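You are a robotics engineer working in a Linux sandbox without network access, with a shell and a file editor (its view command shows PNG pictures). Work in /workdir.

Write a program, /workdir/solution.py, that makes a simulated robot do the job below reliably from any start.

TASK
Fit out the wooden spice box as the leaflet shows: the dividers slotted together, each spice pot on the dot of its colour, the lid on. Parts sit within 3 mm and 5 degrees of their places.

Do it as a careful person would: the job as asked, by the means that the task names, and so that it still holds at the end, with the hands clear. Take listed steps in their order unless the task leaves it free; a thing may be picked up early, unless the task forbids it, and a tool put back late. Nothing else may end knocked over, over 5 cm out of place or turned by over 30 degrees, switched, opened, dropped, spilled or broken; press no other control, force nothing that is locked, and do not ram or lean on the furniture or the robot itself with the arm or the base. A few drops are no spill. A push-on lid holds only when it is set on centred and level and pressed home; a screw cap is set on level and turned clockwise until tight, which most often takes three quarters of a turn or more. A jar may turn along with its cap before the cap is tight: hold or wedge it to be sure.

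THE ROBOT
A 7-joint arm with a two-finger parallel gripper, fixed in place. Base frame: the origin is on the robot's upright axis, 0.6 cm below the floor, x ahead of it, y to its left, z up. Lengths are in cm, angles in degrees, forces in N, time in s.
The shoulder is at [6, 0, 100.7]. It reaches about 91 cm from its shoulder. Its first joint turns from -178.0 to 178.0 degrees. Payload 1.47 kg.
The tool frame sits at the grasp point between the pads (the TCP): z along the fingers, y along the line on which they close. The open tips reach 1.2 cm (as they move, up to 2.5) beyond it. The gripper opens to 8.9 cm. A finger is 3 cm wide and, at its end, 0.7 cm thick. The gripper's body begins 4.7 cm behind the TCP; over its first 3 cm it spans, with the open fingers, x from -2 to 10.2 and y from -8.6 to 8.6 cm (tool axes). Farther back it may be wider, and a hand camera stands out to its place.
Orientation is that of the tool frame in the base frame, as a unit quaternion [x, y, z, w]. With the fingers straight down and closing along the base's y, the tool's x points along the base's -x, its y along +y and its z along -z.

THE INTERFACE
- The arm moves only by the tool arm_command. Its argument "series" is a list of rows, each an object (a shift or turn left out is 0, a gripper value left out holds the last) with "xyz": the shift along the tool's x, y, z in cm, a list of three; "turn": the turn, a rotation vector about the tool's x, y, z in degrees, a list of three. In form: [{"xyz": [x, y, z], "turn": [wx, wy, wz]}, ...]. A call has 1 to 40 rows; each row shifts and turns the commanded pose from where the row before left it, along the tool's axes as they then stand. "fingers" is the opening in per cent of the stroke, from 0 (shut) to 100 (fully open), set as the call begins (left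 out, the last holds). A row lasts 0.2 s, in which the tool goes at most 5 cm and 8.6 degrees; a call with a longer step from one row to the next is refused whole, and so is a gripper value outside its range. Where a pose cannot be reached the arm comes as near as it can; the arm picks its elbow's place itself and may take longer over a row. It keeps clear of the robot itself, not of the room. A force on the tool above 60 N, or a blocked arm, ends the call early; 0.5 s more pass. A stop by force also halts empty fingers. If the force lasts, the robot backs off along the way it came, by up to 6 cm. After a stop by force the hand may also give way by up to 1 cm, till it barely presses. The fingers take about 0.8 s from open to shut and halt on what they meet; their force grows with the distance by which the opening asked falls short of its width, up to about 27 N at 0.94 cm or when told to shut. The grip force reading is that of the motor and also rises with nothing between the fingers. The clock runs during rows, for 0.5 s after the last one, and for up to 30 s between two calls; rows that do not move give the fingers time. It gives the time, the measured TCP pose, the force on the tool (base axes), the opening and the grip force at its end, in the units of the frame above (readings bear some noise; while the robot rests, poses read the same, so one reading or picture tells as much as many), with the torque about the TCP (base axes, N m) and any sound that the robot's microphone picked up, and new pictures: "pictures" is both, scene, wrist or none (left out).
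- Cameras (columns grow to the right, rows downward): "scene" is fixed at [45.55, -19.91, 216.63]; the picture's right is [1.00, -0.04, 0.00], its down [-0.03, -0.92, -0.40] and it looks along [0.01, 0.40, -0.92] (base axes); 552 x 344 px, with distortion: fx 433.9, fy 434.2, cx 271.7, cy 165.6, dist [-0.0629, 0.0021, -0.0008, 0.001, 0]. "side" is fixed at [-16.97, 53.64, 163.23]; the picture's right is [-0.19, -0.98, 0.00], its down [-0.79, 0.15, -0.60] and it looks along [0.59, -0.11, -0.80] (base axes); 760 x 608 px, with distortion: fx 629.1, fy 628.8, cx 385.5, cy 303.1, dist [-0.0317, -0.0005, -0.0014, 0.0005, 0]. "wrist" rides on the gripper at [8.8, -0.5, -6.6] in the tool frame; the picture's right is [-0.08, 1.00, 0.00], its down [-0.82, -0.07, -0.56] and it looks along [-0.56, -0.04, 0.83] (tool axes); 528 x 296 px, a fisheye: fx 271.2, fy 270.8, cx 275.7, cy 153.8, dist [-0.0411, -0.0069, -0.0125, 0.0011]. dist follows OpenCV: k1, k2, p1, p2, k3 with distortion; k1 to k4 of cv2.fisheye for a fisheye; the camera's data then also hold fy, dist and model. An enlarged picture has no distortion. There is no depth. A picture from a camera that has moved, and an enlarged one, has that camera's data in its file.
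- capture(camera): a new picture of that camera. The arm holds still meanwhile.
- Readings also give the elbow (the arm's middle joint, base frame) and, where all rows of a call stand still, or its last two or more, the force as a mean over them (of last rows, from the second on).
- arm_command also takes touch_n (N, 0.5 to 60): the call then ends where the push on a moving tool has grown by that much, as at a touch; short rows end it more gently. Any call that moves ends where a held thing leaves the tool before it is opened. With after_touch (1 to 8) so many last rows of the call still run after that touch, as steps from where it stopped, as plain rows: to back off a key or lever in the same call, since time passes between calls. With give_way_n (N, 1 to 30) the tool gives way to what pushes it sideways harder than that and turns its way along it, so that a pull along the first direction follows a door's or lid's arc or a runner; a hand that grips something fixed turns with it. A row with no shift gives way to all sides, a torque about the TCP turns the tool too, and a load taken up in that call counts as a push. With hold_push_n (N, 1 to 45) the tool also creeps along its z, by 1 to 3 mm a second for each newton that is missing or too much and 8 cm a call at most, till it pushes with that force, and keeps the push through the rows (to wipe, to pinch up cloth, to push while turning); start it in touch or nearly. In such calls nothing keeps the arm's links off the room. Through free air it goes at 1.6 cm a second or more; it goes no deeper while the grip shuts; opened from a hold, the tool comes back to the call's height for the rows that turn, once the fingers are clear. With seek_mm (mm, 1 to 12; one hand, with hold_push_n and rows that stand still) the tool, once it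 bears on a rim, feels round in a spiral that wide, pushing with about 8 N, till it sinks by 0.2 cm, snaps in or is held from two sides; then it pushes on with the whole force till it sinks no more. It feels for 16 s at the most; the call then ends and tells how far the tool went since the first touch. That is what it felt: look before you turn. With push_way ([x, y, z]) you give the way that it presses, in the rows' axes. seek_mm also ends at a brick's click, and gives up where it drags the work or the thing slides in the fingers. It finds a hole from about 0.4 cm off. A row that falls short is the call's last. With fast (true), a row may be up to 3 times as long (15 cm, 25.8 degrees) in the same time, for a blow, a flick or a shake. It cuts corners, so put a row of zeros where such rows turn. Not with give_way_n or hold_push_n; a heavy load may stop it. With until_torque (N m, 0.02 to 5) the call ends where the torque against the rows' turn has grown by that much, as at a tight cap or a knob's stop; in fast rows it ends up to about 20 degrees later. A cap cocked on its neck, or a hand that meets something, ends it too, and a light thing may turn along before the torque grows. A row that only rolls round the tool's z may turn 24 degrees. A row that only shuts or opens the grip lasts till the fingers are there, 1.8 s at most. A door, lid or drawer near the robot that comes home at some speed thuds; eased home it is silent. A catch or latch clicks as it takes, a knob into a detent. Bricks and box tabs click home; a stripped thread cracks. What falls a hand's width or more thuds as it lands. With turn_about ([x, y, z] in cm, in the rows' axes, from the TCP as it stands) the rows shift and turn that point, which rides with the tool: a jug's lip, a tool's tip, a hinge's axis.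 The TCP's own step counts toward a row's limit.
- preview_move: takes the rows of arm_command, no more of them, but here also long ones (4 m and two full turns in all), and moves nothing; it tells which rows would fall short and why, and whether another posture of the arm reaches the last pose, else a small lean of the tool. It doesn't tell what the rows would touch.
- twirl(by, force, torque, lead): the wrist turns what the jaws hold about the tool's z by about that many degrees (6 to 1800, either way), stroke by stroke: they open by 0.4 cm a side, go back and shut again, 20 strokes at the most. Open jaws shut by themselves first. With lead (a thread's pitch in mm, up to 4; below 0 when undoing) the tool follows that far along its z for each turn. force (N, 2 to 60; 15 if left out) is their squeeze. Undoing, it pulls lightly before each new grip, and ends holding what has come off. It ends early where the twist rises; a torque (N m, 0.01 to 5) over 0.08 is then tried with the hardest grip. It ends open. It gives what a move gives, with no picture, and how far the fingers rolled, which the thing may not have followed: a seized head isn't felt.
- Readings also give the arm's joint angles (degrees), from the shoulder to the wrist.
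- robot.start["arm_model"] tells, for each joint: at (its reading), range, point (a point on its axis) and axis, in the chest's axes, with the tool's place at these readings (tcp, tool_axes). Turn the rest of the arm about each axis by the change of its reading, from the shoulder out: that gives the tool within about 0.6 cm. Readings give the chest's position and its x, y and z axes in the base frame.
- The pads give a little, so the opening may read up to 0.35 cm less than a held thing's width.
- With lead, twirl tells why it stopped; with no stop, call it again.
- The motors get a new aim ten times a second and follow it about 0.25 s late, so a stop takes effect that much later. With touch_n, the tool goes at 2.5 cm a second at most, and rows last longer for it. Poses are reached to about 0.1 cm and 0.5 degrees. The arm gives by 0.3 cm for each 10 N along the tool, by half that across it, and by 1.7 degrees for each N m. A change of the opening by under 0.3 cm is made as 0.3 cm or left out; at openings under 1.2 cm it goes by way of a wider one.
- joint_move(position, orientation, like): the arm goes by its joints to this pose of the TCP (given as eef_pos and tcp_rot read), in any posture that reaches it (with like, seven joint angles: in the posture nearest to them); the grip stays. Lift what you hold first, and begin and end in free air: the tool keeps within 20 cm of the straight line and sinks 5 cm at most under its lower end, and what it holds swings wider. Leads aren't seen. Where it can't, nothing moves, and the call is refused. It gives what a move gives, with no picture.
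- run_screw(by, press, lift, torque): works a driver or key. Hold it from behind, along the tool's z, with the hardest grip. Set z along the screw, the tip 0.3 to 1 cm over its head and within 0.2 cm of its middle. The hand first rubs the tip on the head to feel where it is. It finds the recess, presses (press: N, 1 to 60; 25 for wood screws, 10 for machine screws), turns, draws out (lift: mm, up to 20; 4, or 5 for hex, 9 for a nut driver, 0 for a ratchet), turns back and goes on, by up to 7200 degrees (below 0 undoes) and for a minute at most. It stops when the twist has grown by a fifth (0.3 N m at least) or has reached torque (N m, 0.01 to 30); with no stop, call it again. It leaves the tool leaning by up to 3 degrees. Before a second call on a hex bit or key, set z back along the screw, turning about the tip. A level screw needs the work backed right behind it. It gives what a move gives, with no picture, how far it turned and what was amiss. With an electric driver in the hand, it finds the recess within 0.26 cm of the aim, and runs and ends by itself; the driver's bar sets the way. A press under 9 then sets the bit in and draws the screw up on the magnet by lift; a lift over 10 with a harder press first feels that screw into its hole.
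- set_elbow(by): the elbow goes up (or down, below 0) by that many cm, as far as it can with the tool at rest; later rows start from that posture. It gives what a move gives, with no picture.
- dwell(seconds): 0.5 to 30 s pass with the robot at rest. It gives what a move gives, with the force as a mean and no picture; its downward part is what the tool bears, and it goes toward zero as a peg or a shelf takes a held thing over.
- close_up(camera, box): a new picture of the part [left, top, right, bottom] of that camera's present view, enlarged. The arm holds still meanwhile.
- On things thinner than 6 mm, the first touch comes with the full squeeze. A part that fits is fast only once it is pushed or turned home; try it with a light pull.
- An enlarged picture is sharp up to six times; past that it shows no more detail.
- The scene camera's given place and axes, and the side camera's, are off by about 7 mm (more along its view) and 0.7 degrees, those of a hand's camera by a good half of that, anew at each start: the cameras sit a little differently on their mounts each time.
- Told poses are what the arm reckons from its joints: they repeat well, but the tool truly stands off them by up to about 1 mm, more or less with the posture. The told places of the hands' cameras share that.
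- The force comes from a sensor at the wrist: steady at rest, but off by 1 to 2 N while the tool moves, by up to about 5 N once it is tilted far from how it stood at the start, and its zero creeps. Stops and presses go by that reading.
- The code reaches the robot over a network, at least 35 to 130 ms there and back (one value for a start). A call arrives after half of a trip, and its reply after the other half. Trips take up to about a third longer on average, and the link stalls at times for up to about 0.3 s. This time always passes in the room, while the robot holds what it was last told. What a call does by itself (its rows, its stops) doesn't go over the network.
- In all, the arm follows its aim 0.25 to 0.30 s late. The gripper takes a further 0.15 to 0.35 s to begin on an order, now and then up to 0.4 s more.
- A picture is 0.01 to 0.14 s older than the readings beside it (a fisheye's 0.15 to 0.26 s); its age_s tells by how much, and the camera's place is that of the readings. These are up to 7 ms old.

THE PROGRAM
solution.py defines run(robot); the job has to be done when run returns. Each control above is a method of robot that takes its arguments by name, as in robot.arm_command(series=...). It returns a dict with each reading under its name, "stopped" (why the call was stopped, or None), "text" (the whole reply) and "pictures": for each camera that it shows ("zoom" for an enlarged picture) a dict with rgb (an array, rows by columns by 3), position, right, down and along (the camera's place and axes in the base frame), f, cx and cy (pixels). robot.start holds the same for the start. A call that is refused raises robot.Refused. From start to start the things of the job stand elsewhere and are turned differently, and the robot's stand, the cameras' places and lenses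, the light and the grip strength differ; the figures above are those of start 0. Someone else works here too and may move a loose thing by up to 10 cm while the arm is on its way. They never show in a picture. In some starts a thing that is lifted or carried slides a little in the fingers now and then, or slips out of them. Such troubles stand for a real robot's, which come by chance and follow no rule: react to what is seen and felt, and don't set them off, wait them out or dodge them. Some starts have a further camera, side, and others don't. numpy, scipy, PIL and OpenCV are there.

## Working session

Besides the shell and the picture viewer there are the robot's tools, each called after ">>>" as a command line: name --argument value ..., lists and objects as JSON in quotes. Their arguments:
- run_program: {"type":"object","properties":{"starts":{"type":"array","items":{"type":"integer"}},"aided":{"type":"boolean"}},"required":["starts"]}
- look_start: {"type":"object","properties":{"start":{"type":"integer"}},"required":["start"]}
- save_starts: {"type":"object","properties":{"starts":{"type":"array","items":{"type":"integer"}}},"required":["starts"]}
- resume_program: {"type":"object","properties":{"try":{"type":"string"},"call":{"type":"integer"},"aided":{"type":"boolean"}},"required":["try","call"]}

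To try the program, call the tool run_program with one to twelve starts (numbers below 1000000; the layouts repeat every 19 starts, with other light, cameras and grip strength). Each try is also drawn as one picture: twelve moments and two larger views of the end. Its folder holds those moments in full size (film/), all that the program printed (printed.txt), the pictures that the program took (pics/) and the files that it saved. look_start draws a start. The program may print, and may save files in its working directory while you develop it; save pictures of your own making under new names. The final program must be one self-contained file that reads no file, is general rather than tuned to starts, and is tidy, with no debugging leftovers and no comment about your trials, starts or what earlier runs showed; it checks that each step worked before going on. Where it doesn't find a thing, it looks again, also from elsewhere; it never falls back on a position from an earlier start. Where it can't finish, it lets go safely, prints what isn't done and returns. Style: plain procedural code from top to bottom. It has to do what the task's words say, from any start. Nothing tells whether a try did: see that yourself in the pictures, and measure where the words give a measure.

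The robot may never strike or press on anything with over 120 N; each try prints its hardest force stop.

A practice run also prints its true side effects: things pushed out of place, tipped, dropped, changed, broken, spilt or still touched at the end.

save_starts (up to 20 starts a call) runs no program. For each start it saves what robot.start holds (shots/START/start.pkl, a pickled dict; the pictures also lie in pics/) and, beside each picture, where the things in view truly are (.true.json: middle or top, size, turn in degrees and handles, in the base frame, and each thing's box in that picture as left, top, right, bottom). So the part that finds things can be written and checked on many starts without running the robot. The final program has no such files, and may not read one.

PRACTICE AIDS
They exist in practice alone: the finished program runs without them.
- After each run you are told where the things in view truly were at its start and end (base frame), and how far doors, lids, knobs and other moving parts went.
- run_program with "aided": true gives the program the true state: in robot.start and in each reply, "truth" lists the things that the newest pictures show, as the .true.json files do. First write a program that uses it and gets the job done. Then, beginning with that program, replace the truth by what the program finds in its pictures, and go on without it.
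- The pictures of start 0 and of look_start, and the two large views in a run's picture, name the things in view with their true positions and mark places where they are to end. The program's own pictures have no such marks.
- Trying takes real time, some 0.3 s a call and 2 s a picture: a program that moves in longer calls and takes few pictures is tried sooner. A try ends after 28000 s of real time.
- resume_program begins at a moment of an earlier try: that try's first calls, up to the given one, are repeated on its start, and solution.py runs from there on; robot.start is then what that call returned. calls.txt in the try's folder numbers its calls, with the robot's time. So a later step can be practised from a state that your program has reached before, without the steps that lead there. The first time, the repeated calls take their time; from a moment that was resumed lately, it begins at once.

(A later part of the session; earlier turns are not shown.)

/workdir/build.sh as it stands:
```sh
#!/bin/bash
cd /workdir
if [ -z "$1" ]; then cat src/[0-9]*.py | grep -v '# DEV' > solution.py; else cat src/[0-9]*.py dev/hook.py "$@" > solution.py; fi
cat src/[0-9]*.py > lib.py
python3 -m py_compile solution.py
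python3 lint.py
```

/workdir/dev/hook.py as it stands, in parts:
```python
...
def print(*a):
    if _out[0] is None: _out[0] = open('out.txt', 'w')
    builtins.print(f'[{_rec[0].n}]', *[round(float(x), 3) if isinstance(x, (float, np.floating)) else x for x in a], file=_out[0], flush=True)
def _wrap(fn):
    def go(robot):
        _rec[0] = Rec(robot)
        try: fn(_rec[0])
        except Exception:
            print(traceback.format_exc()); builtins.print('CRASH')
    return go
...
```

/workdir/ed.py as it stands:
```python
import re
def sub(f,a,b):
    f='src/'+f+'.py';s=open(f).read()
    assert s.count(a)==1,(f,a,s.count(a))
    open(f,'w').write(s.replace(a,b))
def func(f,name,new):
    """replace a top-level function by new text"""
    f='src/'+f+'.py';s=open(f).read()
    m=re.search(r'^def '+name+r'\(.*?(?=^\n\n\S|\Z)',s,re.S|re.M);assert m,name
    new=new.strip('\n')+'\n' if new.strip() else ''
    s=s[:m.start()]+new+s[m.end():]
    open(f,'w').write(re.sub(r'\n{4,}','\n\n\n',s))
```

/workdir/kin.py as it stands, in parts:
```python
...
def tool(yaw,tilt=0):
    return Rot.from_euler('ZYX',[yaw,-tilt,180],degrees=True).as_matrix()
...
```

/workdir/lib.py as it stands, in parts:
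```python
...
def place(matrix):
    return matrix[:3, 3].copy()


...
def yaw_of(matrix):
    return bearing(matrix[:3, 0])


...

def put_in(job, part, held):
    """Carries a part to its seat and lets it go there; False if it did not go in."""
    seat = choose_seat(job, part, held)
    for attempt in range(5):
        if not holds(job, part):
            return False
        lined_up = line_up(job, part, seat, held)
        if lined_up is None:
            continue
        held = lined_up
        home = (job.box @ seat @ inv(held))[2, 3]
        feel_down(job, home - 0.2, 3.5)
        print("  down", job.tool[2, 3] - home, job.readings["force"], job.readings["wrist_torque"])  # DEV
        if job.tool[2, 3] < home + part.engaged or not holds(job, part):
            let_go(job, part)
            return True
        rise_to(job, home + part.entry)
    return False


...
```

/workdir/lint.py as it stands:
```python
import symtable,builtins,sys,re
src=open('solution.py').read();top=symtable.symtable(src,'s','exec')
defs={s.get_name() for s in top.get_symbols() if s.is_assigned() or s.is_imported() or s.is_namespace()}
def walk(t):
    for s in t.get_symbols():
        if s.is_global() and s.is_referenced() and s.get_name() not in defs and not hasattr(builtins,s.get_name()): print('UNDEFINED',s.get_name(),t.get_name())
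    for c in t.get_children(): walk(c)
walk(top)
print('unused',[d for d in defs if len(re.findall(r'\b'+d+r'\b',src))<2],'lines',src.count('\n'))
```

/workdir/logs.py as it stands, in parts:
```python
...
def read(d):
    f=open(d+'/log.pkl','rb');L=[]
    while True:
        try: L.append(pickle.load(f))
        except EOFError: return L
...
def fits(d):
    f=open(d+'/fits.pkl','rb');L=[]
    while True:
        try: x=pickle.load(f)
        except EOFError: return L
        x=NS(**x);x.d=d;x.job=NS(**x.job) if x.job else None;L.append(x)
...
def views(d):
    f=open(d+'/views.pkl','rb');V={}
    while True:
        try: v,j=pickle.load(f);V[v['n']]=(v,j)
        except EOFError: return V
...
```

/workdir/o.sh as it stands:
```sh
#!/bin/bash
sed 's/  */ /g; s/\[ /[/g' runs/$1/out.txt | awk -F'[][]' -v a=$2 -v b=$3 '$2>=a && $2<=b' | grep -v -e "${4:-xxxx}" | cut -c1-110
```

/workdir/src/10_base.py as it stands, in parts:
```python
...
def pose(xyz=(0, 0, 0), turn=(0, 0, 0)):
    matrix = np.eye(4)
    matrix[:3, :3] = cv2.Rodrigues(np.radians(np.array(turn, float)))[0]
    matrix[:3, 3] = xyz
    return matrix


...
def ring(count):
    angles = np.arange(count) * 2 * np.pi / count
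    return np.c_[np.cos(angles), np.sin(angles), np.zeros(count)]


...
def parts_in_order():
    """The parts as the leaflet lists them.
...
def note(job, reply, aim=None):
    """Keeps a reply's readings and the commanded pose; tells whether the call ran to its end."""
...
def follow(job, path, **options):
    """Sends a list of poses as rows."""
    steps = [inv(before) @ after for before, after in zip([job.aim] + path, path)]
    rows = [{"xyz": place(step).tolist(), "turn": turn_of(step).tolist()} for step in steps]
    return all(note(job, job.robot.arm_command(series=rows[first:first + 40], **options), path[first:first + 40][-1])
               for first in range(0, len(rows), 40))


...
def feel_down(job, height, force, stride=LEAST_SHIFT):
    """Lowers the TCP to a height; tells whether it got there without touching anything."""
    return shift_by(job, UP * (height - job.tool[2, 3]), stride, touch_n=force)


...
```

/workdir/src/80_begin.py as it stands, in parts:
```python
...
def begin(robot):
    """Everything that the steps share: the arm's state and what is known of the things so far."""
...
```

>>> run_program --starts '[0,1,6,8]' --aided true

```text
start 0: the program ran to its end; ended at 648 s after 335 calls; force stops 0; side effects: none; picture: runs/012_start0/film.png
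truly, at the start (base frame, cm): wooden spice box middle [53.1, 39.1, 76.6], turned -45.0 degrees; pale divider middle [60.5, 6.8, 76.7], turned 128.0 degrees; dark divider middle [63.2, 8.9, 76.7], turned 128.0 degrees; pale divider middle [68.5, 13.1, 76.7], turned -52.0 degrees; dark divider middle [65.9, 11.0, 76.7], turned -52.0 degrees; yellow spice pot middle [29.9, 56.9, 77.2], turned 14.0 degrees; red spice pot middle [41.7, 55.5, 77.2], turned -169.0 degrees; green spice pot middle [33.7, 62.2, 77.2], turned -30.0 degrees; black spice pot middle [31.7, 41.9, 77.2], turned 106.0 degrees; white spice pot middle [17.1, 53.3, 77.2], turned -47.0 degrees; brown spice pot middle [37.3, 51.3, 77.2], turned 62.0 degrees; pink spice pot middle [24.9, 61.4, 77.2], turned 107.0 degrees; orange spice pot middle [28.2, 67.7, 77.2], turned 132.0 degrees; purple spice pot middle [25.8, 48.8, 77.2], turned 49.0 degrees; spice box lid middle [84.2, 25.5, 77.9], turned -35.0 degrees; divider rest middle [64.5, 9.9, 75.4], turned -52.0 degrees
truly, at the end (base frame, cm): wooden spice box middle [53.2, 39.2, 76.6], turned -45.0 degrees; pale divider middle [55.6, 41.6, 76.9], turned 135.0 degrees; dark divider middle [50.8, 41.6, 76.9], turned -135.0 degrees; pale divider middle [50.9, 36.9, 76.9], turned -45.0 degrees; dark divider middle [55.6, 36.9, 76.9], turned 45.0 degrees; yellow spice pot middle [53.2, 48.7, 77.6], turned 7.0 degrees; red spice pot middle [57.9, 43.9, 77.6], turned 173.0 degrees; green spice pot middle [62.7, 39.3, 77.6], turned 14.0 degrees; black spice pot middle [48.5, 43.9, 77.6], turned 107.0 degrees; white spice pot middle [53.0, 39.1, 77.6], turned -25.0 degrees; brown spice pot middle [57.9, 34.4, 77.6], turned 93.0 degrees; pink spice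 pot middle [43.7, 39.2, 77.6], turned 99.0 degrees; orange spice pot middle [48.3, 34.5, 77.6], turned 100.0 degrees; purple spice pot middle [53.3, 29.7, 77.6], turned 61.0 degrees; spice box lid middle [53.3, 39.3, 80.1], turned -45.0 degrees; white parts tray middle [30.0, 55.8, 75.3], turned -39.0 degrees

start 1: the program ran to its end; ended at 320 s after 173 calls; force stops 0; side effects: none; picture: runs/012_start1/film.png
truly, at the start (base frame, cm): wooden spice box middle [62.0, 21.6, 76.5], turned -37.0 degrees; pale divider middle [71.2, -7.3, 76.6], turned 127.0 degrees; dark divider middle [68.5, -9.3, 76.6], turned 127.0 degrees; pale divider middle [74.0, -5.3, 76.6], turned 127.0 degrees; dark divider middle [76.7, -3.2, 76.6], turned 127.0 degrees; yellow spice pot middle [39.4, 38.9, 77.2], turned -175.0 degrees; red spice pot middle [45.1, 33.5, 77.2], turned 61.0 degrees; green spice pot middle [46.8, 45.2, 77.2], turned 26.0 degrees; black spice pot middle [32.4, 37.4, 77.2], turned -8.0 degrees; white spice pot middle [39.8, 55.0, 77.2], turned -96.0 degrees; brown spice pot middle [33.4, 44.6, 77.2], turned 98.0 degrees; pink spice pot middle [37.2, 30.2, 77.2], turned 136.0 degrees; orange spice pot middle [50.7, 38.3, 77.2], turned -29.0 degrees; purple spice pot middle [26.1, 42.1, 77.2], turned -151.0 degrees; spice box lid middle [88.9, 9.3, 77.8], turned -40.0 degrees; white parts tray middle [39.6, 41.3, 75.2], turned -46.0 degrees
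truly, at the end (base frame, cm): wooden spice box middle [62.0, 21.5, 76.5], turned -37.0 degrees; pale divider middle [64.0, 24.2, 76.8], turned 143.0 degrees; dark divider middle [64.8, -7.8, 75.4], turned 145.0 degrees; pale divider middle [59.9, 18.9, 76.8], turned 143.0 degrees; dark divider middle [59.3, 23.6, 76.8], turned -127.0 degrees; yellow spice pot middle [39.4, 38.9, 77.2], turned -175.0 degrees; red spice pot middle [45.1, 33.5, 77.2], turned 61.0 degrees; green spice pot middle [46.8, 45.2, 77.2], turned 26.0 degrees; black spice pot middle [32.4, 37.4, 77.2], turned -8.0 degrees; white spice pot middle [39.8, 55.0, 77.2], turned -96.0 degrees; brown spice pot middle [33.4, 44.6, 77.2], turned 98.0 degrees; pink spice pot middle [37.2, 30.2, 77.2], turned 136.0 degrees; orange spice pot middle [50.7, 38.3, 77.2], turned -29.0 degrees; purple spice pot middle [26.1, 42.1, 77.2], turned -151.0 degrees; spice box lid middle [91.9, 4.9, 77.8], turned -39.0 degrees; white parts tray middle [39.6, 41.3, 75.2], turned -46.0 degrees

start 6: the program ran to its end; ended at 748 s after 423 calls; force stops 0; side effects: none; picture: runs/012_start6/film.png
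truly, at the start (base frame, cm): wooden spice box middle [55.3, 21.9, 76.9], turned -49.0 degrees; pale divider middle [60.5, -12.4, 77.0], turned 129.0 degrees; dark divider middle [65.8, -8.1, 77.0], turned 129.0 degrees; pale divider middle [68.4, -6.0, 77.0], turned 129.0 degrees; dark divider middle [63.1, -10.2, 77.0], turned 129.0 degrees; yellow spice pot middle [37.5, 45.3, 77.5], turned 153.0 degrees; red spice pot middle [20.5, 43.2, 77.5], turned -12.0 degrees; green spice pot middle [38.1, 36.1, 77.5], turned -108.0 degrees; black spice pot middle [29.4, 29.5, 77.5], turned 130.0 degrees; white spice pot middle [44.4, 40.4, 77.5], turned -63.0 degrees; brown spice pot middle [25.7, 36.1, 77.5], turned -42.0 degrees; pink spice pot middle [34.7, 52.0, 77.5], turned 39.0 degrees; orange spice pot middle [31.9, 40.3, 77.5], turned 26.0 degrees; purple spice pot middle [27.3, 48.1, 77.5], turned 130.0 degrees; spice box lid middle [83.5, 4.6, 78.1], turned -37.0 degrees; white parts tray middle [32.9, 40.5, 75.5], turned -51.0 degrees
truly, at the end (base frame, cm): wooden spice box middle [55.3, 21.8, 76.9], turned -50.0 degrees; pale divider middle [52.7, 19.6, 77.2], turned 130.0 degrees; dark divider middle [57.4, 19.3, 77.2], turned -140.0 degrees; pale divider middle [57.8, 24.0, 77.2], turned 130.0 degrees; dark divider middle [53.1, 24.4, 77.2], turned -140.0 degrees; yellow spice pot middle [56.1, 31.2, 77.9], turned -167.0 degrees; red spice pot middle [60.4, 26.2, 77.9], turned 11.0 degrees; green spice pot middle [64.7, 21.1, 77.9], turned -91.0 degrees; black spice pot middle [50.8, 26.9, 77.9], turned 136.0 degrees; white spice pot middle [55.3, 21.9, 77.9], turned -15.0 degrees; brown spice pot middle [59.6, 16.7, 77.9], turned -28.0 degrees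; pink spice pot middle [45.9, 22.7, 77.9], turned 118.0 degrees; orange spice pot middle [50.2, 17.4, 77.9], turned 53.0 degrees; purple spice pot middle [54.6, 12.4, 77.9], turned 166.0 degrees; spice box lid middle [55.4, 21.8, 80.3], turned -50.0 degrees; white parts tray middle [32.9, 40.5, 75.5], turned -51.0 degrees

start 8: the program ran to its end; ended at 676 s after 376 calls; force stops 0; side effects: none; picture: runs/012_start8/film.png
truly, at the start (base frame, cm): wooden spice box middle [63.5, 24.6, 75.6], turned -48.0 degrees; pale divider middle [71.8, -11.2, 75.7], turned 128.0 degrees; dark divider middle [74.5, -9.1, 75.7], turned 128.0 degrees; pale divider middle [77.1, -7.0, 75.7], turned 128.0 degrees; dark divider middle [79.8, -4.9, 75.7], turned 128.0 degrees; yellow spice pot middle [54.5, 45.5, 76.2], turned 51.0 degrees; red spice pot middle [42.5, 57.6, 76.2], turned 155.0 degrees; green spice pot middle [41.4, 31.8, 76.2], turned 174.0 degrees; black spice pot middle [42.4, 43.6, 76.2], turned 83.0 degrees; white spice pot middle [48.9, 51.7, 76.2], turned -17.0 degrees; brown spice pot middle [31.8, 42.8, 76.2], turned 40.0 degrees; pink spice pot middle [37.7, 48.0, 76.2], turned 143.0 degrees; orange spice pot middle [46.8, 38.4, 76.2], turned 71.0 degrees; purple spice pot middle [38.0, 37.3, 76.2], turned -30.0 degrees; spice box lid middle [89.4, 9.6, 76.8], turned -48.0 degrees
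truly, at the end (base frame, cm): wooden spice box middle [63.6, 24.7, 75.6], turned -48.0 degrees; pale divider middle [61.1, 22.4, 75.9], turned 132.0 degrees; dark divider middle [61.4, 27.2, 75.9], turned -138.0 degrees; pale divider middle [66.1, 26.9, 75.9], turned 132.0 degrees; dark divider middle [65.8, 22.2, 75.9], turned -138.0 degrees; yellow spice pot middle [64.1, 34.1, 76.6], turned 115.0 degrees; red spice pot middle [68.6, 29.2, 76.6], turned -156.0 degrees; green spice pot middle [73.0, 24.2, 76.6], turned -154.0 degrees; black spice pot middle [59.2, 29.6, 76.6], turned 120.0 degrees; white spice pot middle [63.6, 24.6, 76.6], turned 40.0 degrees; brown spice pot middle [68.1, 19.7, 76.6], turned 68.0 degrees; pink spice pot middle [54.2, 25.2, 76.6], turned -177.0 degrees; orange spice pot middle [58.6, 20.2, 76.6], turned 105.0 degrees; purple spice pot middle [63.1, 15.1, 76.6], turned -12.0 degrees; spice box lid middle [63.7, 24.7, 79.0], turned -48.0 degrees; white parts tray middle [43.0, 44.5, 74.3], turned -48.0 degrees
```

```bash
cd /workdir && python3 score.py 012; for s in 0 6 8; do grep -E 'press' runs/012_start$s/out.txt | awk '{printf "%s ", $3}'; echo; done; ./o.sh 012_start0 308 400; ./o.sh 012_start1 110 400 | cut -c1-100
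```

```text
012_start0 {'divider': 0.1, 'pot': 0.22, 'lid': 0.15} reach 0 [] [335] The spice box is fitted out.
012_start1 {'divider': 6.77, 'pot': 47.79, 'lid': 34.27} reach 0 ['drop left dark divider@89', 'drop right dark divider@147'] [173] Not done: right dark divider, yellow pot, re
012_start6 {'divider': 0.09, 'pot': 0.2, 'lid': 0.18} reach 0 ['drop right dark divider@119', 'unseated pink pot@304', 'block lid@391:1.444', 'block lid@399:1.573', 'block lid@407:1.573'] [423] The spice box is fitted out.
012_start8 {'divider': 0.06, 'pot': 0.14, 'lid': 0.18} reach 0 ['unseated green pot@197'] [376] The spice box is fitted out.
0.004 -0.006 0.014 -0.006 -0.016 
-0.161 -0.161 -0.151 -0.141 -0.141 
-0.055 -0.045 -0.035 -0.025 -0.005 
[311] see lid 0.948 [0.04 0.06 0. ] [0. 0. -0.24]
[315] see lid 0.752 [-0.06 0.06 0.07] [0. 0. 0.25]
[318] grip 2.81 [-1.08 0. 3.14] 150.0 [0.2, 1.0, -0.8]
[322] see lid 0.891 [-0.03 -0.02 0.02] [-0.02 -0.63 -0.2 ]
[322] box 0.861 [-0.09 -0.01 0. ] 0.1
[322] off 0.198 [-0. -0.16 4.53] [0.07 -0.65 -0.15]
[324] see lid 0.875 [0. -0. -0.] [0.01 0. 0.01]
[324] box 0.861 [0.02 -0. 0. ] 0.004
[324] off 0.049 [0. 0.03 4.45] [0.21 0.01 -0.03]
[325] down 0.083 [-0.1, 0.7, -4.1] [0.14, 0.07, 0.0]
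[331] press -0.016 [-3.6, -2.9, 10.3]
[335] see lid 0.908 [0.03 0.07 0. ] [0. 0. -0.09]
[335] The spice box is fitted out.
[110] see left dark divider 0.819 [0.01 -0.05 0.04] [0. 0. 0.17]
[113] grip 0.61 [-0.95 0. 0.6 ] 177.0 [0.3, 0.1, 0.7]
[117] see left dark divider 0.868 [-0.03 0.05 -0. ] [0. 0. 0.17]
[117] box 0.937 [0.03 0.08 0. ] 0.098
[119] see left dark divider 0.763 [0. 0. 0.] [-0. -0. -0.07]
[119] box 0.996 [0.02 -0.04 0. ] -0.024
[119] off 0.043 [-0.03 -0.03 4.87] [0.13 -0.36 0.01]
[120] down 0.625 [0.9, 0.4, 1.3] [-0.1, 0.07, 0.03]
[126] press -0.125 [-1.6, -1.6, 10.0]
[132] box 0.993 [-0.02 -0.07 0. ] -0.01
[132] see left dark divider 0.926 [0.25 0.01 0. ] [0. 0. -0.03]
[132] PART right dark divider 0 244.0
[134] dividers [0.6, 0.59, 0.57]
[134] see right dark divider 0.872 [0.36 0.1 0. ] [0. 0. 0.73]
[138] see right dark divider 0.42
[138] see right dark divider 1.0 [-0. -0.27 0. ] [0. 0. -0.84]
[143] see right dark divider 0.67 [-0.2 0.12 -0.92] [0. 0. -0.16]
[147] DROP right dark divider
[161] PART right dark divider 1 295.2
[163] dividers [0.65, 0.62, 0.62]
[163] see right dark divider 0.966 [-0.15 0.03 0. ] [0. 0. -1.53]
[167] see right dark divider 0.42
[167] see right dark divider 0.862 [0.03 -0.26 0. ] [0. 0. 0.2]
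[172] see right dark divider 0.42
[173] Not done: right dark divider, yellow pot, red pot, green pot, black pot, white pot, brown pot,
```

View /workdir/runs/012_start1/film.png

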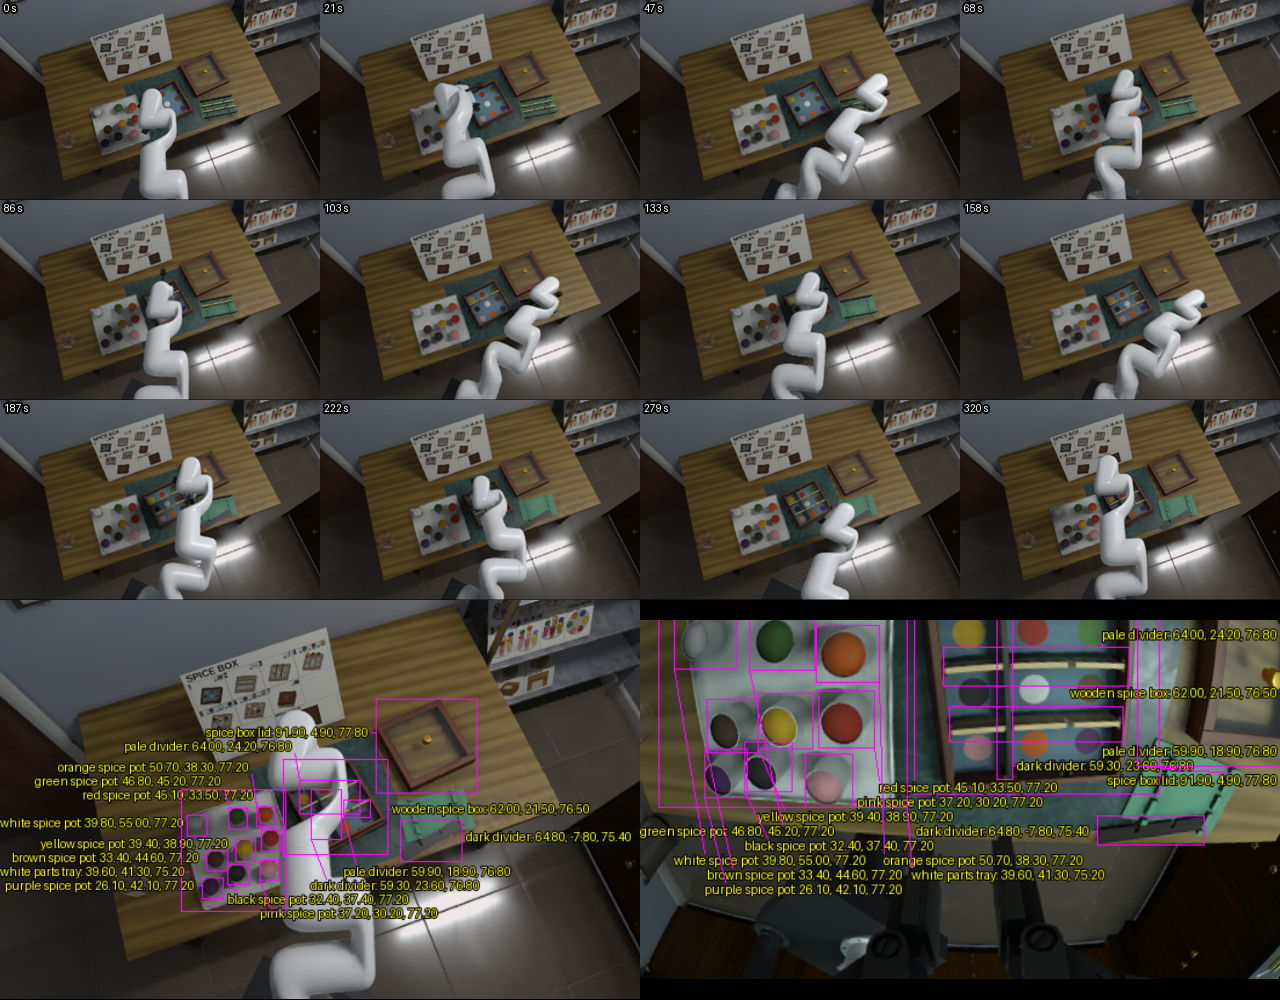

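```bash
cd /workdir && cat > moves.py <<'E'
import logs,sys,glob,numpy as np
for d in sorted(sum([glob.glob(f'runs/{a}*') for a in sys.argv[1:]],[])):
    L=logs.read(d);last={}
    for i,(n,k,r) in enumerate(L):
        if 'eef_pos' in r: p=r['eef_pos'];g=r['grip_force']
        for t in r.get('truth',[]):
            nm=t['name']
            if 'centre' not in t or nm.endswith('divider'): continue
            if nm in last:
                o=last[nm];dd=np.linalg.norm(np.subtract(o['centre'],t['centre']))
                near=np.linalg.norm(np.subtract(p,t['centre'])[:2])<5 and ('pot' in nm or 'lid' in nm)
                if not near and (dd>.4 or abs((o['yaw']-t['yaw']+180)%360-180)>2): print(d[5:],i,n,nm,o['centre'],o['yaw'],'->',t['centre'],t['yaw'],t['tilt'],'tcp',np.round(p))
            last[nm]=t
E
python3 moves.py 012; python3 - <<'E'
import logs
L=logs.read('runs/012_start1')
for i in (85,86,87,88,89,90,144,145,146,147):
    r=L[i][2];print(i,r['eef_pos'],r['width'],r['force'],r['stopped'] and r['stopped'][:40],[(t['centre'],t['yaw'],t['tilt']) for t in r['truth'] if 'dark' in t['name']])
E
```

```text
012_start1 137 arm_command spice box lid [88.9, 9.3, 77.8] -40.0 -> [91.9, 4.9, 77.8] -39.0 0 tcp [80. 17. 83.]
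85 [69.41, -10.73, 78.82] 2.21 [0.4, 0.0, 1.0] None [([68.5, -9.3, 76.6], 127.0, 0), ([76.7, -3.2, 76.6], 127.0, 0)]
86 [69.42, -10.73, 78.82] 0.61 [0.3, 0.1, 0.7] None [([68.5, -9.3, 76.6], 126.0, 1), ([76.7, -3.2, 76.6], 127.0, 0)]
87 [69.41, -10.8, 80.89] 0.61 [0.2, 0.0, 0.5] None [([68.5, -9.4, 78.7], 126.0, 1), ([76.7, -3.2, 76.6], 127.0, 0)]
88 [69.4, -10.8, 83.79] 0.61 [0.4, 0.0, 0.4] None [([68.4, -9.4, 81.6], 127.0, 1), ([76.7, -3.2, 76.6], 127.0, 0)]
89 [65.69, -0.89, 83.89] 0.0 [0.5, 0.3, 0.7] stopped in row 6: the held thing left th [([64.8, -7.8, 75.4], 145.0, 96), ([76.7, -3.2, 76.6], 127.0, 0)]
90 [65.64, -0.9, 83.88] 8.87 [0.5, 0.1, 0.7] None [([64.8, -7.8, 75.4], 145.0, 96), ([76.7, -3.2, 76.6], 127.0, 0)]
144 [59.58, 9.44, 80.98] 2.21 [-0.6, 0.4, 2.7] None [([64.8, -7.8, 75.4], 145.0, 96), ([59.3, 23.6, 76.8], -127.0, 0)]
145 [59.58, 9.45, 80.98] 2.21 [0.5, -0.3, 2.0] stopped in row 3: the force on the tool  [([64.8, -7.8, 75.4], 145.0, 96), ([59.3, 23.6, 76.8], -127.0, 0)]
146 [59.55, 9.47, 80.95] 2.89 [0.4, 0.1, 0.5] None [([64.8, -7.8, 75.4], 145.0, 96), ([59.3, 23.6, 76.8], -127.0, 0)]
147 [59.47, 9.47, 84.95] 2.89 [0.2, 0.2, 0.4] None [([64.8, -7.8, 75.4], 145.0, 96), ([59.3, 23.6, 76.8], -127.0, 0)]
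```

```bash
cd /workdir; for d in runs/01[012]_*; do grep -h dividers $d/out.txt | sed 's/.*dividers //; s/0\././g; s/, / /g' | tr '\n' ' '; echo; done; ./o.sh 012_start6 112 140 | cut -c1-100; ./o.sh 012_start6 290 326 | cut -c1-90;  ./o.sh 012_start6 376 424 | cut -c1-90; python3 - <<'E'
import logs
print([n for n in logs.views('runs/012_start1') if 89<n<106],[n for n in logs.views('runs/012_start6') if 119<n<136])
E
```

```text
[.83 .82 .4] [.82 .42 .37] 
[.81 .8 .38] [.8 .48 .42] [.74 .7 .6] [.74 .62 .6] [.74 .61 .6] 
[.83 .81 .43] 
[.81 .8 .4] [.7 .4 .33] [.74 .72 .61] [.72 .62 .6] 
[.79 .78 .4] [.8 .51 .51] [.81 .73 .6] [.78 .66 .6] 
[.86 .85 .38] [.85 .49 .32] [.77 .65 .55] [.72 .58 .51] 
[.84 .83 .38] [.83 .48 .41] [.75 .74 .68] [.77 .74 .59] 
[.83 .8 .4] 
[.82 .81 .43] [.81 .46 .42] [.78 .71 .58] [.75 .54 .53] 
[.82 .82 .39] [.81 .45 .33] [.76 .76 .61] [.65 .62 .62] [.6 .59 .57] [.65 .62 .62] 
[.83 .79 .39] [.8 .44 .36] [.77 .69 .59] [.72 .58 .5] [.67 .49 .45] 
[.83 .8 .37] [.8 .51 .41] [.79 .76 .64] [.77 .61 .58] 
[114] see right dark divider 0.936 [-0.04 -0.02 0.11] [0. 0. 0.06]
[117] grip 0.6 [-1.06 0. 0.59] 180.0 [0.0, -0.1, 0.0]
[119] !! ['stopped in row 1: the held thing left the tool; the commanded pose is now the measured on
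[121] DROP right dark divider
[135] PART right dark divider 1 237.9
[137] dividers [0.67, 0.49, 0.45]
[137] see right dark divider 1.0 [0.13 0.11 0. ] [0. 0. -0.08]
[291] see pink pot 0.708 [-0.02 0.19 -0.73] [0. 0. 0.]
[294] grip 4.88 [-0. 0. 1.19] 180.0 [0.0, -0.3, -0.2]
[298] see pink pot 0.939 [0.16 0.02 0.68] [-0. -0. -0.]
[298] box 0.882 [0.02 0.04 0. ] 0.034
[298] off 0.081 [0.07 -0.02 6.41] [-0.03 -0.07 0.02]
[299] down 0.458 [0.3, -0.4, 0.4] [0.05, 0.06, 0.0]
[304] box 0.891 [-0.04 -0.02 0. ] 0.03
[304] see pink pot 1.0 [0.3 0.08 0. ] [0. 0. -0.]
[304] EVENT unseated pink pot
[304] PART pink pot 1 550.4
[306] pots 9 [0.04, 0.09, 0.06, 0.63, 0.11, 0.08, 0.0, 0.05, 0.1]
[306] see pink pot 1.0 [-0.04 -0.12 0. ] [0. 0. 0.]
[310] see pink pot 0.972 [0.08 0.06 0.34] [0. 0. 0.]
[313] grip 4.84 [0.03 0. 1.36] 180.0 [-0.5, -0.3, 4.9]
[317] see pink pot 1.0 [-0.01 0.03 0.01] [-0. 0. 0.]
[317] box 0.728 [0.03 0.03 0. ] -0.016
[317] off 0.095 [-0.05 0.07 5.58] [-0.12 0.09 -0.2 ]
[319] see pink pot 1.0 [-0. -0. -0.] [-0. -0. -0.]
[319] box 0.736 [-0.02 -0. 0. ] 0.025
[319] off 0.036 [-0.03 -0.01 5.55] [0.12 0.07 -0.04]
[320] down -0.067 [0.6, -0.3, 1.7] [-0.03, 0.05, 0.0]
[377] see lid 0.901 [0.32 0.05 0. ] [0. 0. 0.81]
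[381] see lid 0.791 [-0.06 0.02 0.05] [0. 0. 0.12]
[384] grip 2.76 [-0.71 0. 3.14] 159.0 [0.0, -0.3, -0.3]
[388] see lid 0.909 [-0.06 0.01 0.03] [-0.33 -0.28 -0.13]
[388] box 0.661 [0. 0.05 0. ] -0.228
[388] off 0.319 [-0.2 0.02 4.35] [-0.09 -0.3 0.48]
[390] see lid 0.917 [0.01 -0. -0. ] [-0. 0.03 -0.01]
[390] box 0.675 [-0.01 0.02 0. ] 0.016
[390] off 0.065 [-0.04 0.02 4.32] [-0.03 -0.14 -0.08]
[391] down 1.444 [1.1, 1.1, -4.4] [0.11, 0.07, 0.17]
[394] see lid 0.87 [-0.2 0.13 -0.24] [-3.13 -0.3 -0.21]
[394] box 0.704 [0.03 -0.03 0. ] -0.046
[394] off 0.383 [-0.13 0.18 4.25] [-3.14 -0.3 -0.52]
[396] see lid 0.932 [0.02 0. -0.04] [-0.22 0.09 -0.08]
[396] box 0.7 [-0. -0.03 0. ] -0.099
[396] off 0.205 [0.15 0.02 4.39] [-0.33 -0.03 -0.21]
[398] see lid 0.939 [0.01 -0. -0. ] [-0. 0.04 -0.01]
[398] box 0.707 [0.01 -0.01 0. ] 0.035
[398] off 0.057 [0.01 0.05 4.44] [0. 0.03 -0.02]
[399] down 1.573 [0.3, 0.0, -4.2] [0.01, 0.01, -0.02]
[402] see lid 0.939 [-0.05 -0.01 -0.02] [0.18 2.14 -0.11]
[402] box 0.716 [-0. -0.07 0. ] -0.207
[402] off 0.167 [0.06 0.04 4.43] [0.28 2.16 0.06]
[404] see lid 0.894 [-0. 0. 0.01] [-0.01 -0.01 0.01]
[404] box 0.683 [-0. 0.02 0. ] -0.165
[404] off 0.244 [0.03 0.07 4.43] [0.24 -0.1 0.54]
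[406] see lid 0.886 [0. 0. -0.] [-0.01 -0. -0. ]
[406] box 0.702 [-0.02 -0.04 0. ] 0.039
[406] off 0.16 [0.12 0.04 4.4 ] [0.21 -0.01 0.1 ]
[407] down 1.573 [0.0, -0.2, -3.9] [0.04, -0.02, -0.01]
[410] see lid 0.924 [-0.04 -0. -0.02] [0.11 1.91 -0.01]
[410] box 0.722 [0.01 -0. 0. ] 0.1
[410] off 0.209 [0.06 0.02 4.44] [0.35 1.93 -0.47]
[412] see lid 0.955 [0.04 -0.01 -0.01] [-0.03 0.22 -0.05]
[412] box 0.685 [-0.01 0.02 0. ] -0.122
[412] off 0.047 [0.03 -0.01 4.36] [0.13 -0.02 -0.04]
[413] down 0.026 [-0.5, -1.0, -3.2] [0.04, 0.03, 0.08]
[419] press -0.141 [-2.5, -2.5, 9.7]
[423] see lid 0.918 [0.05 0.03 0. ] [0. 0. 0.37]
[423] The spice box is fitted out.
[93, 96, 98, 100, 102, 104] [125, 127, 129, 131, 133, 135]
```

```bash
cd /workdir && python3 - <<'E'
import logs,numpy as np
from lib import *
np.set_printoptions(precision=2,suppress=True,linewidth=200)
for d,ns in (('012_start6',(390,398,406,412)),('012_start0',(324,))):
  L=logs.read('runs/'+d);F=logs.fits('runs/'+d)
  for i in ns:
    for k in (i,i+1):
        r=L[k][2];print(k,[(t['centre'],t['yaw'],t['tilt'],t['foot_top_z']) for t in r['truth'] if 'lid' in t['name'] or 'wooden' in t['name']])
    print('    est',[(place(x.pose),round(yaw_of(x.pose)%90-90,2)) for x in F if x.n==i][::-1])
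E
python3 logs.py 012_start6 390 287 291 298
```

```text
390 [([55.3, 21.9, 76.9], -49.0, 0, [74.9, 78.9]), ([55.4, 21.9, 84.6], -50.0, 0, [81.3, 87.8])]
391 [([55.3, 21.9, 76.9], -49.0, 0, [74.9, 78.9]), ([55.2, 22.0, 81.4], -50.0, 3, [77.5, 85.4])]
    est [(array([55.4 , 21.88, 75.81]), np.float64(-49.57)), (array([55.35, 21.88, 85.23]), np.float64(-49.65))]
398 [([55.3, 21.8, 76.9], -50.0, 0, [74.9, 78.9]), ([55.4, 21.9, 84.7], -50.0, 0, [81.3, 88.0])]
399 [([55.3, 21.8, 76.9], -50.0, 0, [74.9, 78.9]), ([55.4, 21.9, 81.8], -50.0, 3, [78.0, 85.6])]
    est [(array([55.37, 21.81, 75.81]), np.float64(-49.68)), (array([55.34, 21.86, 85.35]), np.float64(-49.7))]
406 [([55.3, 21.8, 76.9], -50.0, 0, [74.9, 78.9]), ([55.5, 22.0, 84.6], -50.0, 0, [81.3, 88.0])]
407 [([55.3, 21.8, 76.9], -50.0, 0, [74.9, 78.9]), ([55.3, 21.9, 81.8], -50.0, 2, [78.0, 85.5])]
    est [(array([55.28, 21.78, 75.81]), np.float64(-50.01)), (array([55.35, 21.89, 85.31]), np.float64(-49.91))]
412 [([55.2, 21.8, 76.9], -50.0, 0, [74.9, 78.9]), ([55.4, 21.9, 84.6], -50.0, 0, [81.3, 87.9])]
413 [([55.3, 21.8, 76.9], -50.0, 0, [74.9, 78.9]), ([55.4, 21.8, 80.3], -50.0, 0, [77.1, 83.6])]
    est [(array([55.3 , 21.79, 75.81]), np.float64(-50.03)), (array([55.33, 21.8 , 85.28]), np.float64(-50.07))]
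324 [([53.2, 39.2, 76.6], -45.0, 0, [74.6, 78.6]), ([53.2, 39.3, 84.5], -45.0, 0, [81.1, 87.8])]
325 [([53.2, 39.2, 76.6], -45.0, 0, [74.6, 78.6]), ([53.3, 39.3, 80.1], -45.0, 0, [76.8, 83.3])]
    est [(array([53.11, 39.27, 75.45]), np.float64(-44.99)), (array([53.09, 39.29, 85.  ]), np.float64(-45.02))]
```

View /workdir/pics/m.png

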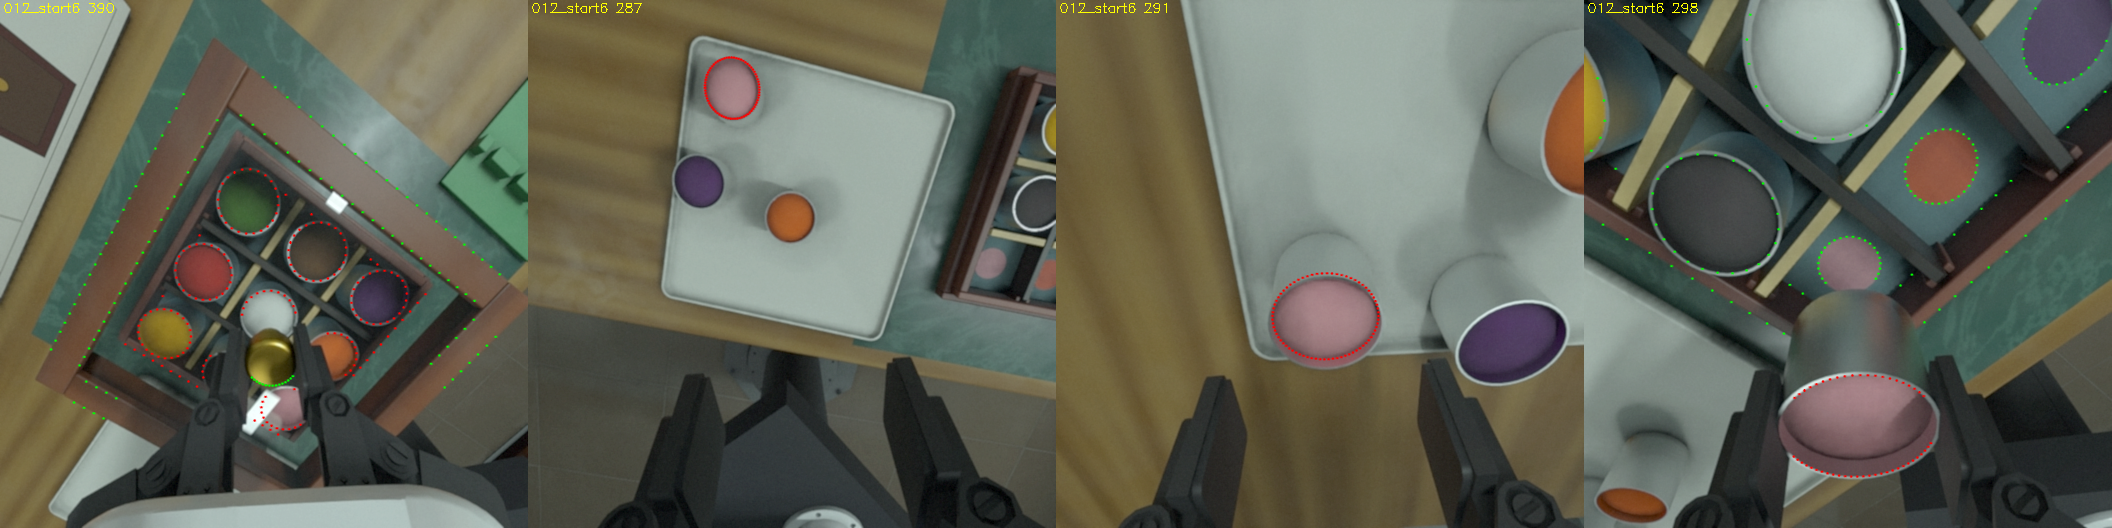

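```bash
cd /workdir && cat > res.py <<'E'
"""python3 res.py RUN VIEW_N dev/x.py : dev build that restores the job from that view and calls test(job, parts)"""
import sys,pickle,base64,logs,os
V=logs.views('runs/'+sys.argv[1]);j=V[max(n for n in V if n<=int(sys.argv[2]))][1]
open('dev/_state.py','w').write(f'''
import base64
def run(robot):
    job = begin.__wrapped__(robot) if hasattr(begin,'__wrapped__') else SimpleNamespace()
    vars(job).update(pickle.loads(base64.b64decode({base64.b64encode(pickle.dumps(j))!r})))
    job.robot = robot
    if 'wrist' not in robot.start.get('pictures', {{}}): robot.start['pictures'] = robot.capture(camera='wrist')['pictures']
    note(job, robot.dwell(seconds=0.5))
    parts = parts_in_order(); names = [p.name for p in job.fitted]
    test(job, [p for p in parts if p.name not in names])
run = _wrap(run)
''')
os.system(f'./build.sh {sys.argv[3]} dev/_state.py')
E
python3 - <<'E'
from ed import *
sub('50_handle','def put_in(','''def rub_in(job):
    """Moves a part that has caught on an edge round in small circles, under a light push."""
    circles = [pose(radius * spoke) @ job.aim for radius in (0.2, 0.3) for spoke in ring(12)]
    follow(job, [job.aim] * 4 + circles + [job.aim] * 3, hold_push_n=3, push_way=(-job.aim[2, :3]).tolist())


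def put_in(''')
E
cat > dev/x.py <<'E'
def tr(job,*w): print(place(job.tool),job.readings['force'],job.readings['wrist_torque'],[(t['centre'],t['yaw'],t['tilt']) for t in job.readings['truth'] if any(x in t['name'] for x in w)])
def test(job,parts):
    tr(job,'lid','wooden')
    rub_in(job);tr(job,'lid','wooden')
    feel_down(job,job.tool[2,3]-1.5,3.5);tr(job,'lid','wooden')
E
python3 res.py 012_start6 399 dev/x.py
```

```text
unused ['_views'] lines 1076
```

>>> resume_program --try "012_start6" --call 399 --aided true

```text
start 6: the program ran to its end; ended at 721 s after 4 calls; force stops 0; side effects: masala lid is still touched; picture: runs/013_start6/film.png
truly, at the start (base frame, cm): wooden spice box middle [55.3, 21.9, 76.9], turned -49.0 degrees; pale divider middle [60.5, -12.4, 77.0], turned 129.0 degrees; dark divider middle [65.8, -8.1, 77.0], turned 129.0 degrees; pale divider middle [68.4, -6.0, 77.0], turned 129.0 degrees; dark divider middle [63.1, -10.2, 77.0], turned 129.0 degrees; yellow spice pot middle [37.5, 45.3, 77.5], turned 153.0 degrees; red spice pot middle [20.5, 43.2, 77.5], turned -12.0 degrees; green spice pot middle [38.1, 36.1, 77.5], turned -108.0 degrees; black spice pot middle [29.4, 29.5, 77.5], turned 130.0 degrees; white spice pot middle [44.4, 40.4, 77.5], turned -63.0 degrees; brown spice pot middle [25.7, 36.1, 77.5], turned -42.0 degrees; pink spice pot middle [34.7, 52.0, 77.5], turned 39.0 degrees; orange spice pot middle [31.9, 40.3, 77.5], turned 26.0 degrees; purple spice pot middle [27.3, 48.1, 77.5], turned 130.0 degrees; spice box lid middle [83.5, 4.6, 78.1], turned -37.0 degrees; white parts tray middle [32.9, 40.5, 75.5], turned -51.0 degrees
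truly, at the end (base frame, cm): wooden spice box middle [55.4, 21.9, 76.9], turned -50.0 degrees; pale divider middle [52.8, 19.7, 77.2], turned 130.0 degrees; dark divider middle [57.6, 19.4, 77.2], turned -140.0 degrees; pale divider middle [57.9, 24.1, 77.2], turned 130.0 degrees; dark divider middle [53.3, 24.5, 77.2], turned -140.0 degrees; yellow spice pot middle [56.2, 31.3, 77.9], turned -167.0 degrees; red spice pot middle [60.5, 26.2, 77.9], turned 11.0 degrees; green spice pot middle [64.8, 21.1, 77.9], turned -91.0 degrees; black spice pot middle [50.9, 27.0, 77.9], turned 136.0 degrees; white spice pot middle [55.4, 21.9, 77.9], turned -15.0 degrees; brown spice pot middle [59.7, 16.7, 77.9], turned -28.0 degrees; pink spice pot middle [46.0, 22.7, 77.9], turned 118.0 degrees; orange spice pot middle [50.3, 17.5, 77.9], turned 54.0 degrees; purple spice pot middle [54.7, 12.5, 77.9], turned 166.0 degrees; spice box lid middle [55.4, 22.0, 80.3], turned -50.0 degrees; white parts tray middle [32.9, 40.5, 75.5], turned -51.0 degrees
```

```bash
cd /workdir && cat runs/013_start6/out.txt | cut -c1-200; python3 logs.py 012_start1 93 96 98 100 102 104
```

```text
[1]   !! ['taken']
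[2] [55.39 21.83 86.  ] [0.2, -0.1, -4.0] [0.01, 0.01, -0.02] [([55.3, 21.8, 76.9], -50.0, 0), ([55.4, 21.9, 81.9], -50.0, 2)]
[3] [55.38 21.75 84.43] [0.0, -2.5, -1.1] [0.24, -0.05, -0.01] [([55.4, 21.9, 76.9], -50.0, 0), ([55.5, 21.9, 80.3], -50.0, 0)]
[4] [55.3  21.81 84.42] [-0.3, -0.5, -2.6] [0.17, 0.0, 0.03] [([55.4, 21.9, 76.9], -50.0, 0), ([55.4, 22.0, 80.3], -50.0, 0)]
```

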